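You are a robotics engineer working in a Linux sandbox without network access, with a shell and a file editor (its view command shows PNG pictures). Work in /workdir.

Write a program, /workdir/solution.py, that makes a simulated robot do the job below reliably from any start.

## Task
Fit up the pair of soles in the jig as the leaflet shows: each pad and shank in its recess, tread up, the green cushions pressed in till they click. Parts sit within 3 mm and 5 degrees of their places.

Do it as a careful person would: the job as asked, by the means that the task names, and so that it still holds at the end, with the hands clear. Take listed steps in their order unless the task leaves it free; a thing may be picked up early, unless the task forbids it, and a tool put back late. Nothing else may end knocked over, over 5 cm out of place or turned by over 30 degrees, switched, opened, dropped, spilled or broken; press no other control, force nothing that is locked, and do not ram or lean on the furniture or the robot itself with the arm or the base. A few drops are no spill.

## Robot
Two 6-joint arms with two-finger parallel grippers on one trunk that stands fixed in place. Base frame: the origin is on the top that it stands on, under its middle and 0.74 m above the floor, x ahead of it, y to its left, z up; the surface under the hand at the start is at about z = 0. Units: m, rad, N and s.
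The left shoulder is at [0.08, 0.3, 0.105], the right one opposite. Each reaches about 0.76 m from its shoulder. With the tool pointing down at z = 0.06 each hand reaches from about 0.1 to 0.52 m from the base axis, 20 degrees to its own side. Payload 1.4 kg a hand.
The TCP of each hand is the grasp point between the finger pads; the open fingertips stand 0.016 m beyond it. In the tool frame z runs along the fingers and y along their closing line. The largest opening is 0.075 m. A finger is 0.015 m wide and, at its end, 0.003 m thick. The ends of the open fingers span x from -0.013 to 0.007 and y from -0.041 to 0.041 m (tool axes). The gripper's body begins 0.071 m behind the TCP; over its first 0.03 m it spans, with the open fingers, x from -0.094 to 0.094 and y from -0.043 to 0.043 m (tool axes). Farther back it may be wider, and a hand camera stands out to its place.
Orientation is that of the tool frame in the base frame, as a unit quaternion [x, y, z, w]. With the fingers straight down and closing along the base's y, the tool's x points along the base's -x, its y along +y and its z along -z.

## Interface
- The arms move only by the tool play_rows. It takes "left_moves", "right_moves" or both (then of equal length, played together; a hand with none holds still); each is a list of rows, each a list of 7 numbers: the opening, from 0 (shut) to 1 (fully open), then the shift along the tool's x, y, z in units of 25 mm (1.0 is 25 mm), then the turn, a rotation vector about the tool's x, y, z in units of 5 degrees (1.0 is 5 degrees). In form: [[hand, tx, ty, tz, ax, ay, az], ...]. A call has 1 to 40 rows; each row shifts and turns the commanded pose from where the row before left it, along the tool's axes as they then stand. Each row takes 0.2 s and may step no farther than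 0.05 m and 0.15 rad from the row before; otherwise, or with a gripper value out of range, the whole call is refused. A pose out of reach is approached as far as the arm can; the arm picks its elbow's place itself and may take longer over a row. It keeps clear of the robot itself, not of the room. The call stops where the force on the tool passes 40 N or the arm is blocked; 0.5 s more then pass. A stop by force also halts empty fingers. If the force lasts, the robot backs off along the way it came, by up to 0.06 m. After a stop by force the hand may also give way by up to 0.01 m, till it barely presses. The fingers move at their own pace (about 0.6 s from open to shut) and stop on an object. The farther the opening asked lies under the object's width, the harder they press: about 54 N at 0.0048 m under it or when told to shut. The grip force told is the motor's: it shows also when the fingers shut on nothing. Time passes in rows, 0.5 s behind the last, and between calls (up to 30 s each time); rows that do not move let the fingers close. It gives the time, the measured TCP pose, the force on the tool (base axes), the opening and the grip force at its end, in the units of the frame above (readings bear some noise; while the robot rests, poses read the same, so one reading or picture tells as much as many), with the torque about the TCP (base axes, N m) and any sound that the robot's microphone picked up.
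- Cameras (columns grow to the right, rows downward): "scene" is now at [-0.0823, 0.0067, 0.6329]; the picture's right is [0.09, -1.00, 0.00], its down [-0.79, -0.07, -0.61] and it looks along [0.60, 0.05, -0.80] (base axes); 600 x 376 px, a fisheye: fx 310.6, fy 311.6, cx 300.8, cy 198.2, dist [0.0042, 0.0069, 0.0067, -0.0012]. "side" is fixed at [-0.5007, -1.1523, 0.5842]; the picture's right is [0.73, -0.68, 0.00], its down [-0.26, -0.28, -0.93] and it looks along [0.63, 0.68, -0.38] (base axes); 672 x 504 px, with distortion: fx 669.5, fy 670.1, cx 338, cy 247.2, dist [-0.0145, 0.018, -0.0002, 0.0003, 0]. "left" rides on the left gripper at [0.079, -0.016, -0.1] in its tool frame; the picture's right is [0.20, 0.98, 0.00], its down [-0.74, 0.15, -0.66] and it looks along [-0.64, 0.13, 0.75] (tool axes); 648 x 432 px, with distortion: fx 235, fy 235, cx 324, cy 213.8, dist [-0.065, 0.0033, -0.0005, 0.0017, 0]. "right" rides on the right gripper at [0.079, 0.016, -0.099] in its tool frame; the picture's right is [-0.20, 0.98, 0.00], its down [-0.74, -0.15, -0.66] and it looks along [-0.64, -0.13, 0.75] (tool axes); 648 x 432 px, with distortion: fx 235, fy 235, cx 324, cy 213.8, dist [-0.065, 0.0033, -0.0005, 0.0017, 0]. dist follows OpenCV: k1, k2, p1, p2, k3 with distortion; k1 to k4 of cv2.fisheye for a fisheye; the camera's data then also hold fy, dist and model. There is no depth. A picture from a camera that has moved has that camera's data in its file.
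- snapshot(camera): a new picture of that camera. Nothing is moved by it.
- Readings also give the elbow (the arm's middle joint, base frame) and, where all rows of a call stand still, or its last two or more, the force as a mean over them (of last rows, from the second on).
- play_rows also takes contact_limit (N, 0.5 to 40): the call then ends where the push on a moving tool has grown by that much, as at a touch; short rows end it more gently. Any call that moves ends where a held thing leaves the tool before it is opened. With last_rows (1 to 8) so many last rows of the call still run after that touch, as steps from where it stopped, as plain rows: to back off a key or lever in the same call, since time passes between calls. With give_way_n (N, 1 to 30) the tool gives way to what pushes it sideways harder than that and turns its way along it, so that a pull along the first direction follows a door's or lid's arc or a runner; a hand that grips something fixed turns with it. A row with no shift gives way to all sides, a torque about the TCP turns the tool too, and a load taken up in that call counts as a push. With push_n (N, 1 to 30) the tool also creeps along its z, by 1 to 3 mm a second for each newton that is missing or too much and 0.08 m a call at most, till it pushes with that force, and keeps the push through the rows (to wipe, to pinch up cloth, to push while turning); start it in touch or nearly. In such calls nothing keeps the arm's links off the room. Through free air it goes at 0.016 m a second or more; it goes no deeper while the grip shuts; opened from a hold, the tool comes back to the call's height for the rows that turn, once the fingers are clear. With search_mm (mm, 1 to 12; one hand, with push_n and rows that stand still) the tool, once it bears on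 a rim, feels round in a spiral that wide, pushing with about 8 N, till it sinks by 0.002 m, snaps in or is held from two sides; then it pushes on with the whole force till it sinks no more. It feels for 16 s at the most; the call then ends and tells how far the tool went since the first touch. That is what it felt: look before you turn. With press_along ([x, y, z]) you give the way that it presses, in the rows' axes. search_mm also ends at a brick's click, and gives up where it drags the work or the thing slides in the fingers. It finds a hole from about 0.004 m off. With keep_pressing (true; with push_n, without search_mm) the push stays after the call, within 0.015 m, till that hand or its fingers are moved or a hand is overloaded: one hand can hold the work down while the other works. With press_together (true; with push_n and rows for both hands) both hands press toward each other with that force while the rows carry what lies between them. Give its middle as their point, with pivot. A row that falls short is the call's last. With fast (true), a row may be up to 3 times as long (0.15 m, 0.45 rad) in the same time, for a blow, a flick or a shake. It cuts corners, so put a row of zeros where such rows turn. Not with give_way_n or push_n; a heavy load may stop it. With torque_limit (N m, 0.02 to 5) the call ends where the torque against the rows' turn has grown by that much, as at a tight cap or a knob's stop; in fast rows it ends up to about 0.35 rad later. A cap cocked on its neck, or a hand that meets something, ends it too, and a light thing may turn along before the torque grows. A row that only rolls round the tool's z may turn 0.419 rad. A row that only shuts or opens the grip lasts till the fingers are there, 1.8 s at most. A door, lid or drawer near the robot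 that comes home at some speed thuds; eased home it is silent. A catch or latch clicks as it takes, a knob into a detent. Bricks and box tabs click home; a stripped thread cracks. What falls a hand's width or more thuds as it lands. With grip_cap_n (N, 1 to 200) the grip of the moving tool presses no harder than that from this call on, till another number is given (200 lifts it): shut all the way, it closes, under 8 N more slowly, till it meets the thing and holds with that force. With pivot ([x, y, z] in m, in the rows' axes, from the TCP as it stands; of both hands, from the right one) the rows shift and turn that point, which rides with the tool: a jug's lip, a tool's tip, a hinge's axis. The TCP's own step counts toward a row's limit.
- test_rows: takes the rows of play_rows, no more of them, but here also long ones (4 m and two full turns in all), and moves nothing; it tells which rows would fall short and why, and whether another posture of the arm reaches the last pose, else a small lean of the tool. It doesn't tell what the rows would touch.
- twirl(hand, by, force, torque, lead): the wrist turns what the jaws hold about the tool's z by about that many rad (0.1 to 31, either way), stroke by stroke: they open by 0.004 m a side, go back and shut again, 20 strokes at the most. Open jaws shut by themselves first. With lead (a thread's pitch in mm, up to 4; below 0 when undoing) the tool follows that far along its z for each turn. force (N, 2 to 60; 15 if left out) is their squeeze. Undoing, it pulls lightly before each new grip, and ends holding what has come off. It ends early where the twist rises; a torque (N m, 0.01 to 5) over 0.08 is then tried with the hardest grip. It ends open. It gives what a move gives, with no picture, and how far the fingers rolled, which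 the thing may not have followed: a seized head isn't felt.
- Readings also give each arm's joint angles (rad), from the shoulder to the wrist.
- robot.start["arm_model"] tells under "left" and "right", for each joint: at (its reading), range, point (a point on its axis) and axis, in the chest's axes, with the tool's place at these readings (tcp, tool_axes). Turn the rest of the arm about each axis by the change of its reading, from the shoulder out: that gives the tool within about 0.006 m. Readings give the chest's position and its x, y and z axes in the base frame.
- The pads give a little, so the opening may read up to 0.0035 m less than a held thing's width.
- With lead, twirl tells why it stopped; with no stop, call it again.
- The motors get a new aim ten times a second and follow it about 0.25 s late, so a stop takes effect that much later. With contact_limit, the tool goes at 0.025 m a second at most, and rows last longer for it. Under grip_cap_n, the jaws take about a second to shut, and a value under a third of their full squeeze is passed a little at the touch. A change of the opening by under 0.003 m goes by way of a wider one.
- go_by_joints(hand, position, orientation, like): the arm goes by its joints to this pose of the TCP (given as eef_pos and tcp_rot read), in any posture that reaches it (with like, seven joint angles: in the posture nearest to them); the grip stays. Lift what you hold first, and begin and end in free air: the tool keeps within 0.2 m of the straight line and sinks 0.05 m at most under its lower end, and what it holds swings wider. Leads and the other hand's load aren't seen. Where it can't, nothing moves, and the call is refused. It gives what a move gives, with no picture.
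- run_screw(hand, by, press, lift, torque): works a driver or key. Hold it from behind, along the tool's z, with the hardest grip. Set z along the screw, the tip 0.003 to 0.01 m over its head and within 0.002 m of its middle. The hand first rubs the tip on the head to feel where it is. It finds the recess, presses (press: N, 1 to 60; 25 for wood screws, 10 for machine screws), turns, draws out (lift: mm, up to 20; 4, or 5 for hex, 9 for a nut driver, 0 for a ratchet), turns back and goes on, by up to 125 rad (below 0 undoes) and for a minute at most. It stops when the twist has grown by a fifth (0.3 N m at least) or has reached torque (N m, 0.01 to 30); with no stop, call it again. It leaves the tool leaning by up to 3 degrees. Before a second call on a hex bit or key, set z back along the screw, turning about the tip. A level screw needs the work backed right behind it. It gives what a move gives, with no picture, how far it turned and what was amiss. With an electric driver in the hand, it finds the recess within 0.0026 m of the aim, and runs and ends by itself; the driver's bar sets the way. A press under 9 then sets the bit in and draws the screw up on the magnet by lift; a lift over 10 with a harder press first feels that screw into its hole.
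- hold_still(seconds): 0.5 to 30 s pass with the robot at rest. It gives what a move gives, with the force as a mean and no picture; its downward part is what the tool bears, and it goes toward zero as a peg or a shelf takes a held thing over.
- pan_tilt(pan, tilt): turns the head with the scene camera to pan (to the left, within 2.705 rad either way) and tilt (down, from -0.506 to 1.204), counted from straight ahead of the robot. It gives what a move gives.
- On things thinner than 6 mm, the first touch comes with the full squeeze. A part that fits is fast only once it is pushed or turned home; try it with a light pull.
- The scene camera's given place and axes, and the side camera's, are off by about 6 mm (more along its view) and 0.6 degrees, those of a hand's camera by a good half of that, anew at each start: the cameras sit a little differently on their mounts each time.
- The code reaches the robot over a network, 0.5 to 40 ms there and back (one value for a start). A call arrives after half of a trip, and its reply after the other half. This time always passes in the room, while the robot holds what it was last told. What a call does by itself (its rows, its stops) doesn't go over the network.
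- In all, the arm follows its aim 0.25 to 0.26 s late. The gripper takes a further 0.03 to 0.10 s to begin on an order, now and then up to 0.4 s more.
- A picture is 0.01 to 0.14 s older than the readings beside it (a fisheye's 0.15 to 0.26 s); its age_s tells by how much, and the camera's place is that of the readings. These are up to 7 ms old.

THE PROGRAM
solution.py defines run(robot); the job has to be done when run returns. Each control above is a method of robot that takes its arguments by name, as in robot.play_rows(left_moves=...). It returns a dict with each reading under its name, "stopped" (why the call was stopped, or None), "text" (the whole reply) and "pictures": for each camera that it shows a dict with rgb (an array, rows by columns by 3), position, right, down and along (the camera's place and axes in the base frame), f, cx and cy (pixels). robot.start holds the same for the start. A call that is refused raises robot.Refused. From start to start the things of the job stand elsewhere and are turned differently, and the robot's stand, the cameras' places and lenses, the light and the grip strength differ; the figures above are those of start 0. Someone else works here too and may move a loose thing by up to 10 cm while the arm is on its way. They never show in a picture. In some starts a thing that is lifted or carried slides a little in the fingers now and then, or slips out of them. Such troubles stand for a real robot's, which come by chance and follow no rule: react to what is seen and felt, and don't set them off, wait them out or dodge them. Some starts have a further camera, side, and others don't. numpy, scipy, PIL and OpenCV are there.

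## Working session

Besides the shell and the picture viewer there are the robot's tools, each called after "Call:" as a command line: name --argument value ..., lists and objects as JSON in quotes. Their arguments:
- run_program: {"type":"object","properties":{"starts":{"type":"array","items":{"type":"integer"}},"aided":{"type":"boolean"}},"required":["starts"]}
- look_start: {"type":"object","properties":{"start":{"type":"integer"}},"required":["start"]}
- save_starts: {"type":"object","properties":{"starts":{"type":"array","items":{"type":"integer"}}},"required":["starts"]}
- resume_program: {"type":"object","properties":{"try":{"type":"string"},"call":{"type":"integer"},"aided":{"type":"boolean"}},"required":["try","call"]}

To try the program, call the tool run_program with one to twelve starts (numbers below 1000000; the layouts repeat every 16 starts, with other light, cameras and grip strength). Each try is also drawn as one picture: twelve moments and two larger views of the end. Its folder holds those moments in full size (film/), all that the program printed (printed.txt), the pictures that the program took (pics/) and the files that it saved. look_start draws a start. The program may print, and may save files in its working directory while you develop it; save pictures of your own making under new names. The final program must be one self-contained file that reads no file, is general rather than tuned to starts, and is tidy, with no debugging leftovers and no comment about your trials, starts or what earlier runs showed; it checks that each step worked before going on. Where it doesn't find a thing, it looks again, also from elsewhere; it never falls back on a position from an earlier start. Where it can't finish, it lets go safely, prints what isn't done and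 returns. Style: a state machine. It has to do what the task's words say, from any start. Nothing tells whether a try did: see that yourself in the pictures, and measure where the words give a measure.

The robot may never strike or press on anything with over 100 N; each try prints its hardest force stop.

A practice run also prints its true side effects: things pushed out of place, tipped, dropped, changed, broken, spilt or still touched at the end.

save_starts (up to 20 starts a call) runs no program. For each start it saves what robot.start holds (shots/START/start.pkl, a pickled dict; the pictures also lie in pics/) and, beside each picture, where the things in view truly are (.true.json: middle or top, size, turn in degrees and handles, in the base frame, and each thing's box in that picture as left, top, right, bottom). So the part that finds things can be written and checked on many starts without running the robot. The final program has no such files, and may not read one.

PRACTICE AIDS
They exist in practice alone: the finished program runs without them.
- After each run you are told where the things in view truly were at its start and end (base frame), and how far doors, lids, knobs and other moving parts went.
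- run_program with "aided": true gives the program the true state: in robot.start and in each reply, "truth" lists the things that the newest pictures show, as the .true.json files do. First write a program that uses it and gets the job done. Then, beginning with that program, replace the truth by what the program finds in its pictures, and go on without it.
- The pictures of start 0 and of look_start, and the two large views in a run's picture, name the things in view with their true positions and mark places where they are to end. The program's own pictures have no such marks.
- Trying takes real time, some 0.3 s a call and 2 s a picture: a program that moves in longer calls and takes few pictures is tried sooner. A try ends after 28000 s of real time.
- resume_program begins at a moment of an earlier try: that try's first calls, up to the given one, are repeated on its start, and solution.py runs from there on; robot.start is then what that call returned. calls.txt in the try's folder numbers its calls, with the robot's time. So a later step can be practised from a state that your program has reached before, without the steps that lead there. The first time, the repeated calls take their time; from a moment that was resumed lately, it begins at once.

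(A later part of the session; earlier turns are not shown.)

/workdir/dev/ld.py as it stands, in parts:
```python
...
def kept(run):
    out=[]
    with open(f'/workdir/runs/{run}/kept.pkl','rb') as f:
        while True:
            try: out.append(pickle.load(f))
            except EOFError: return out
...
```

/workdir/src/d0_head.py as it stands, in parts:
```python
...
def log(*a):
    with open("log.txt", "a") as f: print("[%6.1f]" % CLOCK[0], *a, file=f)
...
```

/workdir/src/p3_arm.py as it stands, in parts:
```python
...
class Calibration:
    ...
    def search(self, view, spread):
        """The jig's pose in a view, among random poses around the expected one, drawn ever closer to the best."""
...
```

```bash
cd /workdir/dev; cat > w35.py <<'E'
from ld import *
import collections
for run in sorted(glob.glob(f'/workdir/runs/{sys.argv[1]}*')):
    run=run.split('/')[-1]; last={}
    K=kept(run)
    for d in K[-14:]:
        for t in d['truth'] or []:
            if t['name'].split()[-1] in ('pad','shank','cushion') and 0.02<t['centre'][2]<0.045: last[t['name'],round(t['centre'][1],1)]=t
    odd=[(t['name'],t['centre'],t['yaw'],t['tilt'],t['foot_top_z']) for t in last.values() if t['tilt']>1 or t['foot_top_z'][0]>0.0305 and t['centre'][2]>0.0365 or ('cushion' not in t['name'] and abs(t['yaw']+90)>1.5)]
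    print(run,odd)
E
python w35.py 031; grep -n "SETBACK\|rehearsal\|does not sit\| plan \|push " ../runs/031_start113/log.txt | sed -n 28,80p | cut -c1-250
```

```text
031_start100 [('left inner pad', [0.603, -0.62, 0.037], 31.0, 1, [0.031, 0.043]), ('left inner pad', [0.42, -0.46, 0.036], 77.0, 0, [0.03, 0.041])]
031_start102 [('heel pad', [0.296, -0.44, 0.035], -21.0, 0, [0.03, 0.041]), ('left toe pad', [0.099, -0.62, 0.035], -84.0, 0, [0.03, 0.041])]
031_start103 [('left toe pad', [0.307, -0.791, 0.04], -52.0, 1, [0.034, 0.046]), ('left toe pad', [0.296, -0.58, 0.036], -41.0, 0, [0.03, 0.041])]
031_start104 [('right inner pad', [0.428, 0.062, 0.037], -92.0, 3, [0.03, 0.043]), ('heel pad', [0.265, 0.089, 0.036], -92.0, 0, [0.03, 0.041]), ('right outer pad', [0.242, -0.143, 0.037], -172.0, 0, [0.031, 0.043]), ('right outer pad', [0.218, -0.158, 0.038], 160.0, 1, [0.032, 0.044])]
031_start105 [('left toe pad', [0.358, -0.497, 0.036], -82.0, 0, [0.031, 0.042]), ('heel pad', [0.097, 0.137, 0.035], 97.0, 0, [0.029, 0.04]), ('heel pad', [0.296, -0.1, 0.035], 40.0, 0, [0.029, 0.041])]
031_start106 [('heel pad', [0.236, -0.328, 0.038], -176.0, 1, [0.032, 0.044])]
031_start108 [('heel pad', [0.425, -0.69, 0.031], -154.0, 0, [0.026, 0.037]), ('heel pad', [0.297, -0.438, 0.037], -101.0, 0, [0.031, 0.042])]
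031_start109 [('left inner pad', [0.426, -0.101, 0.037], -91.0, 3, [0.03, 0.044])]
031_start111 [('heel pad', [0.199, 0.37, 0.034], 171.0, 2, [0.028, 0.041]), ('heel pad', [0.297, 0.219, 0.036], -80.0, 0, [0.03, 0.041]), ('heel pad', [0.263, -0.011, 0.036], -92.0, 0, [0.03, 0.041])]
031_start113 [('right inner pad', [0.427, 0.063, 0.037], -91.0, 2, [0.03, 0.043]), ('right inner pad', [0.296, 0.207, 0.038], -39.0, 0, [0.032, 0.043])]
031_start114 [('right inner pad', [0.357, 0.344, 0.036], -45.0, 0, [0.03, 0.042]), ('right toe pad', [0.258, 0.368, 0.036], 40.0, 0, [0.03, 0.041])]
031_start115 [('right toe pad', [0.378, 0.601, 0.033], -114.0, 0, [0.027, 0.039]), ('right toe pad', [0.309, 0.441, 0.035], -160.0, 1, [0.03, 0.041])]
415:[ 666.0] plan left inner pad ('right', np.float64(-10.0), True, array([ 0.4278, -0.0019]))
438:[ 704.5] CK 494 plan left toe pad
439:[ 704.5] plan left toe pad ('right', np.float64(-20.0), True, array([ 0.4731, -0.0241]))
463:[ 744.6] CK 523 plan left heel pad
464:[ 744.6] plan left heel pad ('right', np.float64(10.0), True, array([ 0.2643, -0.0285]))
490:[ 797.9] CK 557 plan right inner pad
491:[ 797.9] plan right inner pad None
493:[ 797.9] push left [-0.    -0.066  0.   ] [ 0.1426 -0.013   2.3999  1.1905  0.1556 -1.2561] ([0.15, 0.262, 0.006], -119.0, 0, [0.0, 0.011])
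503:[ 830.9] CK 570 plan right inner pad
504:[ 830.9] plan right inner pad ('left', np.float64(30.0), False, array([0.26, 0.2 ]))
506:[ 837.1]    rehearsal: left hand would fall short: row 4 (row 4: the arm would meet the robot's body; short by 0.004 m and 0.0 rad; another posture of the arm reaches the last pose)
507:[ 837.1] SETBACK pick the left arm would come too near to the robot
513:[ 841.6] CK 578 plan right inner pad
514:[ 841.6] plan right inner pad ('left', np.float64(0.0), False, array([0.28, 0.22]))
516:[ 847.3]    rehearsal: left hand would fall short: row 1, 2, 4 (row 1: the arm would meet the robot's body; short by 0.016 m and 0.017 rad; another posture of the arm reaches the last pose)
517:[ 847.3] SETBACK pick the left arm would come too near to the robot
529:[ 869.7] CK 599 plan left heel pad
530:[ 869.7] plan right heel pad ('left', np.float64(0.0), True, array([0.264 , 0.0871]))
559:[ 922.4] CK 636 plan right outer pad
560:[ 922.4] plan right outer pad ('right', np.float64(0.0), False, array([ 0.28, -0.14]))
574:[ 947.0] CK 660 plan right outer pad
575:[ 947.0] plan right outer pad ('left', np.float64(-20.0), True, array([0.4164, 0.1095]))
605:[ 998.1] CK 698 plan right inner pad
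606:[ 998.1] plan right inner pad ('left', np.float64(20.0), False, array([0.26, 0.2 ]))
608:[1003.3]    rehearsal: left hand would fall short: row 2, 4 (row 2: the arm would meet the robot's body; short by 0.022 m and 0.017 rad; another posture of the arm reaches the last pose)
609:[1003.3] SETBACK pick the left arm would come too near to the robot
615:[1017.5] CK 710 plan right inner pad
616:[1017.5] plan right inner pad None
618:[1017.5] push left [0.046 0.    0.   ] [-0.765  -0.0305  2.4197  1.1977  0.1185 -1.3135] ([0.142, 0.209, 0.006], -105.0, 0, [0.0, 0.011])
619:[1029.2]    rehearsal: left hand would fall short: row 1, 2, 4, 5, 7 (row 1: the arm would meet the robot's body; short by 0.015 m and 0.052 rad; another posture of the arm reaches the last pose)
620:[1029.2] SETBACK fetch the left arm would come too near to the robot
626:[1042.0] CK 722 plan right inner pad
627:[1042.0] plan right inner pad None
629:[1042.0] push left [0.046 0.    0.   ] [-1.2074 -0.0417  2.4294  1.2077 -0.077   1.4272] ([0.142, 0.209, 0.006], -105.0, 0, [0.0, 0.011])
630:[1053.5]    rehearsal: left hand would fall short: row 2, 4, 14, 15 (row 2: the arm would meet the robot's body; short by 0.032 m and 0.052 rad; another posture of the arm reaches the last pose)
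631:[1053.5] SETBACK fetch the left arm would come too near to the robot
637:[1069.4] CK 734 plan right inner pad
638:[1069.4] plan right inner pad None
640:[1069.4] push left [0.046 0.    0.   ] [-1.1171  0.0832  2.3633  1.1537 -0.0345  0.7441] ([0.142, 0.209, 0.006], -105.0, 0, [0.0, 0.011])
650:[1093.1] CK 748 plan right inner pad
651:[1093.1] plan right inner pad ('left', np.float64(-10.0), True, array([0.4277, 0.0614]))
699:[1146.2] CK 792 plan right inner pad
700:[1146.2] plan right inner pad ('left', np.float64(-20.0), False, array([0.3, 0.2]))
717:[1175.1] CK 817 plan right inner pad
718:[1175.1] plan right inner pad ('left', np.float64(-10.0), True, array([0.4277, 0.0614]))
```

```bash
cd /workdir/runs; grep -h "TRIAL.*inner\|sits.*inner" 031_start104/log.txt 031_start109/log.txt 031_start113/log.txt | cut -c1-160; echo; grep -h "TRIAL.*inner" 030*/log.txt 031*/log.txt | cut -c10-160 | awk '{$1="";print}' | sort | head -50
```

```text
[ 992.5] TRIAL left inner pad 225 [ 0.4  0.2 -0.  -7.6 -1.2 -3.4] ([0.427, -0.001, 0.036], -90.0, 0, [0.03, 0.041])
[ 995.5]    sits left inner pad 0.8 1.0 ([0.427, 0.0, 0.036], -91.0, 0, [0.03, 0.041])
[1231.0] TRIAL right inner pad 315 [  0.5   0.4   0.7 -19.2   2.6 -10.1] ([0.428, 0.06, 0.036], -90.0, 1, [0.03, 0.042])
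[1233.5]    sits right inner pad 2.8 1.0 ([0.428, 0.061, 0.037], -92.0, 3, [0.03, 0.044])
[1797.8]    sits right inner pad 1.3 1.0 ([0.428, 0.062, 0.037], -92.0, 3, [0.03, 0.043])
[1800.8]    sits left inner pad 0.7 1.0 ([0.426, -0.001, 0.036], -90.0, 0, [0.03, 0.041])
[ 873.7] TRIAL left inner pad 225 [ 0.1 -0.1 -0.3 -4.3  2.3 -8. ] ([0.426, -0.101, 0.036], -90.0, 0, [0.03, 0.041])
[ 876.5]    sits left inner pad 3.6 1.0 ([0.426, -0.101, 0.037], -92.0, 3, [0.03, 0.044])
[ 879.4]    sits left inner pad 1.9 1.0 ([0.426, -0.101, 0.037], -92.0, 3, [0.03, 0.044])
[ 697.9] TRIAL left inner pad 225 [  0.5  -0.1   0.1 -12.1  -0.9  -8.7] ([0.426, -0.001, 0.036], -90.0, 1, [0.03, 0.042])
[ 700.9]    sits left inner pad 0.5 1.0 ([0.426, -0.001, 0.036], -90.0, 0, [0.03, 0.041])
[1127.4] TRIAL right inner pad 315 [  0.8  -0.2   0.2 -10.1 -15.1   0.8] ([0.427, 0.063, 0.036], -90.0, 1, [0.03, 0.042])
[1130.0]    sits right inner pad 2.9 0.91 ([0.426, 0.064, 0.038], -94.0, 4, [0.03, 0.045])
[1135.7]    sits right inner pad 3.3 1.0 ([0.426, 0.064, 0.038], -94.0, 4, [0.03, 0.045])
[1138.5]    sits right inner pad 3.0 1.0 ([0.426, 0.064, 0.038], -94.0, 4, [0.03, 0.045])
[1140.8]    sits right inner pad 3.4 1.0 ([0.426, 0.064, 0.038], -94.0, 4, [0.03, 0.045])
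[1143.5]    sits right inner pad 3.3 1.0 ([0.426, 0.064, 0.038], -94.0, 4, [0.03, 0.045])
[1206.6] TRIAL right inner pad 315 [ -0.    0.3   0.6  -6.1 -10.7   1.7] ([0.427, 0.063, 0.036], -89.0, 1, [0.03, 0.042])
[1209.6]    sits right inner pad 2.9 0.94 ([0.427, 0.063, 0.037], -91.0, 2, [0.03, 0.043])
[1215.0]    sits right inner pad 1.5 1.0 ([0.427, 0.063, 0.037], -91.0, 2, [0.03, 0.043])
[1217.8]    sits left inner pad 0.8 1.0 ([0.426, -0.001, 0.036], -90.0, 0, [0.03, 0.041])

 left inner pad 225 [ 0. -0. -0.2 -8.6 -1. -3. ] ([0.427, -0.101, 0.036], -90.0, 1, [0.03, 0.041])
 left inner pad 225 [ 0.1 -0.1 -0.3 -4.3 2.3 -8. ] ([0.426, -0.101, 0.036], -90.0, 0, [0.03, 0.041])
 left inner pad 225 [ 0.1 0.4 0.6 -7.8 -5.7 11.2] ([0.427, -0.301, 0.036], -90.0, 1, [0.03, 0.042])
 left inner pad 225 [ 0.2 -0.2 -0. -8.4 7.3 -11. ] ([0.427, 0.099, 0.036], -90.0, 1, [0.03, 0.041])
 left inner pad 225 [ 0.2 0.2 -0.4 -7.4 5.3 -7.5] ([0.427, -0.301, 0.036], -91.0, 0, [0.03, 0.041])
 left inner pad 225 [ 0.2 0.2 0.4 -5.3 6.6 -3.4] ([0.427, -0.201, 0.036], -90.0, 1, [0.03, 0.042])
 left inner pad 225 [ 0.2 0.5 0.2 -1.4 -4.1 1.2] ([0.426, -0.301, 0.036], -89.0, 0, [0.03, 0.041])
 left inner pad 225 [ 0.3 0.1 0.4 -5.3 6.8 -13.8] ([0.426, -0.301, 0.036], -91.0, 0, [0.03, 0.041])
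 left inner pad 225 [ 0.4 0. 0.4 -5.4 -7.4 -4.5] ([0.426, -0.301, 0.036], -90.0, 0, [0.03, 0.041])
 left inner pad 225 [ 0.4 0.2 -0. -7.6 -1.2 -3.4] ([0.427, -0.001, 0.036], -90.0, 0, [0.03, 0.041])
 left inner pad 225 [ 0.5 -0.1 0.1 -12.1 -0.9 -8.7] ([0.426, -0.001, 0.036], -90.0, 1, [0.03, 0.042])
 left inner pad 225 [ 0.5 -0.1 0.6 -6.1 1.2 -8.5] ([0.426, -0.301, 0.036], -90.0, 0, [0.03, 0.041])
 left inner pad 225 [ 0.6 -0. 0.4 -7.8 1.8 -5.4] ([0.426, -0.001, 0.036], -90.0, 1, [0.03, 0.042])
 left inner pad 225 [ 0.7 -0.2 1.5 0. 1.9 -17.2] ([0.426, -0.201, 0.036], -90.0, 0, [0.03, 0.041])
 left inner pad 225 [-0. -0.2 0.1 -5.9 9.8 -5. ] ([0.426, 0.099, 0.036], -90.0, 1, [0.03, 0.042])
 left inner pad 225 [-0. 0.2 1. -7.7 4.6 -0.6] ([0.427, 0.099, 0.036], -90.0, 0, [0.031, 0.042])
 left inner pad 225 [-0.2 0. -0.1 -8.3 -1.4 -5.8] ([0.427, -0.101, 0.036], -90.0, 1, [0.03, 0.042])
 left inner pad 225 [-1. 0.7 0.5 -0.2 6.1 -0.5] ([0.427, -0.3, 0.036], -90.0, 0, [0.03, 0.041])
 left inner pad 30 [ 0.4 0.3 1.4 8.3 0.3 -6.5] ([0.428, -0.103, 0.036], -90.0, 0, [0.03, 0.042])
 left inner pad 30 [-1. 0.5 1.3 15. -0.5 -8.1] ([0.428, -0.302, 0.037], -91.0, 1, [0.031, 0.043])
 left inner pad 45 [ -0.1 0.2 -0.3 2.6 -4.6 -15.6] ([0.427, -0.101, 0.036], -91.0, 0, [0.03, 0.041])
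 right inner pad 315 [ -0. 0.3 0.6 -6.1 -10.7 1.7] ([0.427, 0.063, 0.036], -89.0, 1, [0.03, 0.042])
 right inner pad 315 [ -0. 0.6 0.7 1.8 -2.1 -14.3] ([0.427, -0.039, 0.036], -90.0, 0, [0.031, 0.042])
 right inner pad 315 [ -0. 0.6 0.8 -8.8 0.3 -16.7] ([0.428, 0.061, 0.036], -91.0, 0, [0.03, 0.042])
 right inner pad 315 [ 0.2 0.6 -0.2 0.8 -1.9 -10.7] ([0.427, -0.039, 0.036], -90.0, 0, [0.03, 0.041])
 right inner pad 315 [ 0.3 0.1 0.7 -5.1 1.6 -9.4] ([0.426, -0.24, 0.036], -91.0, 0, [0.03, 0.041])
 right inner pad 315 [ 0.3 0.1 1. -10.1 -4.9 -7. ] ([0.427, 0.16, 0.036], -90.0, 1, [0.03, 0.042])
 right inner pad 315 [ 0.4 0.1 0.9 -5.7 -0.6 3.9] ([0.426, -0.239, 0.036], -90.0, 0, [0.03, 0.041])
 right inner pad 315 [ 0.5 0.3 0.6 2.2 -1.5 -11.1] ([0.426, -0.04, 0.036], -91.0, 0, [0.031, 0.042])
 right inner pad 315 [ 0.5 0.4 0.7 -19.2 2.6 -10.1] ([0.428, 0.06, 0.036], -90.0, 1, [0.03, 0.042])
 right inner pad 315 [ 0.6 0.1 0.3 -12. -6.4 -6.3] ([0.427, -0.24, 0.036], -91.0, 1, [0.03, 0.042])
 right inner pad 315 [ 0.7 -0.2 0. -5.4 -5.9 -5.7] ([0.426, -0.24, 0.036], -91.0, 1, [0.03, 0.042])
 right inner pad 315 [ 0.7 -0.2 0.6 -12.2 -4.3 -7.1] ([0.426, 0.16, 0.036], -90.0, 1, [0.03, 0.042])
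 right inner pad 315 [ 0.8 -0.2 0.2 -10.1 -15.1 0.8] ([0.427, 0.063, 0.036], -90.0, 1, [0.03, 0.042])
 right inner pad 315 [ 0.8 0.1 1.3 -10.5 -3.8 -6.9] ([0.426, 0.16, 0.037], -90.0, 1, [0.031, 0.043])
 right inner pad 315 [ 0.8 0.4 0.1 -9.6 -7.1 0.5] ([0.426, -0.14, 0.036], -90.0, 0, [0.03, 0.041])
 right inner pad 315 [-0. -0.3 -0.5 -3. 6.5 -6.2] ([0.426, -0.24, 0.036], -91.0, 0, [0.03, 0.041])
 right inner pad 315 [-0. 0.5 -0. -1.4 -5.6 -9.8] ([0.427, -0.039, 0.036], -91.0, 0, [0.03, 0.041])
 right inner pad 315 [-0. 0.9 1.9 -8.4 -9.1 -8.7] ([0.426, -0.139, 0.037], -91.0, 1, [0.031, 0.043])
 right inner pad 315 [-0.1 -0.3 0.8 -5.5 -2.2 -5.4] ([0.426, -0.239, 0.036], -91.0, 0, [0.03, 0.042])
 right inner pad 315 [-0.2 -0.2 -0.2 -9. 1. 6.1] ([0.426, -0.239, 0.036], -90.0, 1, [0.03, 0.042])
 right inner pad 315 [-0.4 0.1 0.8 -7.9 1.5 -4.9] ([0.426, -0.24, 0.036], -92.0, 0, [0.03, 0.041])
 right inner pad 315 [-0.4 0.4 0.7 1.4 -5.2 -8. ] ([0.427, -0.039, 0.036], -90.0, 0, [0.03, 0.042])
```

```bash
cd /workdir/runs; cat > ../dev/w36.py <<'E'
import sys,glob,re,collections,numpy as np
S=collections.defaultdict(list)
for pre in sys.argv[1:]:
    for f in sorted(glob.glob(f'/workdir/runs/{pre}_*/log.txt')):
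        st=None
        for l in open(f):
            if ' CK ' in l: st=l.split(' CK ')[1].split()[1]; first=True
            m=re.search(r'sits (left|right) (.*?) ([\d.]+|inf) ([\d.]+) ',l)
            if m and (first or st=='inspect'):
                first=False
                if float(m[4])>0.6: S[st,m[2]].append(float(m[3]))
for k,v in sorted(S.items()): print(k,len(v),np.percentile(v,[50,80,90]).round(1),sorted(v)[-8:])
E
python ../dev/w36.py 028 030 031; sed -n '/^def misfit/,/^$/p' ../src/p2_see.py
```

```text
('check', 'cushion') 27 [1.2 1.4 1.7] [1.3, 1.4, 1.4, 1.4, 1.5, 1.9, 2.0, 3.5]
('check', 'heel pad') 57 [0.9 1.1 1.4] [1.4, 1.4, 1.4, 1.4, 1.6, 1.6, 1.8, 3.1]
('check', 'inner pad') 56 [1.  1.8 2. ] [2.0, 2.0, 2.1, 2.4, 2.8, 2.9, 2.9, 3.6]
('check', 'outer pad') 55 [0.9 1.2 1.4] [1.3, 1.3, 1.4, 1.6, 1.7, 1.9, 2.2, 2.9]
('check', 'shank') 60 [1.  1.1 1.2] [1.2, 1.2, 1.2, 1.3, 1.3, 1.3, 1.4, 1.4]
('check', 'toe pad') 57 [0.7 1.5 2.3] [2.0, 2.3, 2.3, 2.6, 2.8, 3.2, 3.4, 3.6]
('inspect', 'heel pad') 51 [0.9 1.  1.2] [1.0, 1.1, 1.2, 1.2, 1.3, 1.4, 1.5, 2.5]
('inspect', 'inner pad') 54 [0.9 1.3 1.6] [1.5, 1.5, 1.6, 1.9, 3.0, 3.3, 3.3, 3.4]
('inspect', 'outer pad') 51 [1.  1.5 2. ] [1.6, 1.8, 2.0, 2.1, 2.1, 2.2, 2.2, 2.6]
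('inspect', 'shank') 53 [1.2 1.5 1.7] [1.6, 1.6, 1.7, 1.7, 1.9, 2.6, 3.3, 4.1]
('inspect', 'toe pad') 53 [1.  1.6 2.7] [2.4, 2.5, 2.7, 2.7, 3.2, 3.6, 3.7, 4.0]
def misfit(view, shape, seat):
    """How far a part's edge strays from where it would be in its recess, and how much of that edge is in sight."""
    M = inv(view.place) @ seat
    eye = inv(M)[:3, 3]
    X, N = shape.silhouette(eye, RECESS_DEPTH)
    uv = view.pixels(apply(M, X))
    reach = max(3, int(0.006 * view.lens["f"] / norm(eye)))
    found, normal, strength, shown = view.edges(view.part_field(shape.kind, True), M, reach, X, N)
    scale = np.maximum(np.sum((view.pixels(apply(M, X + 1e-3 * N)) - uv) * normal, 1) / 1e-3, 1)
    grooved = view.pixels(apply(M, shape.silhouette(eye, RECESS_DEPTH, shape.height - TREAD_DEPTH)[0]))
    stray = np.min([np.abs(np.sum((found - expected) * normal, 1)) for expected in (uv, grooved)], 0)
    stray = np.where(strength > 0.3, stray / scale, 0.006) * shown
    return median_filter(stray, 9, mode="wrap").max(), shown.mean()
```

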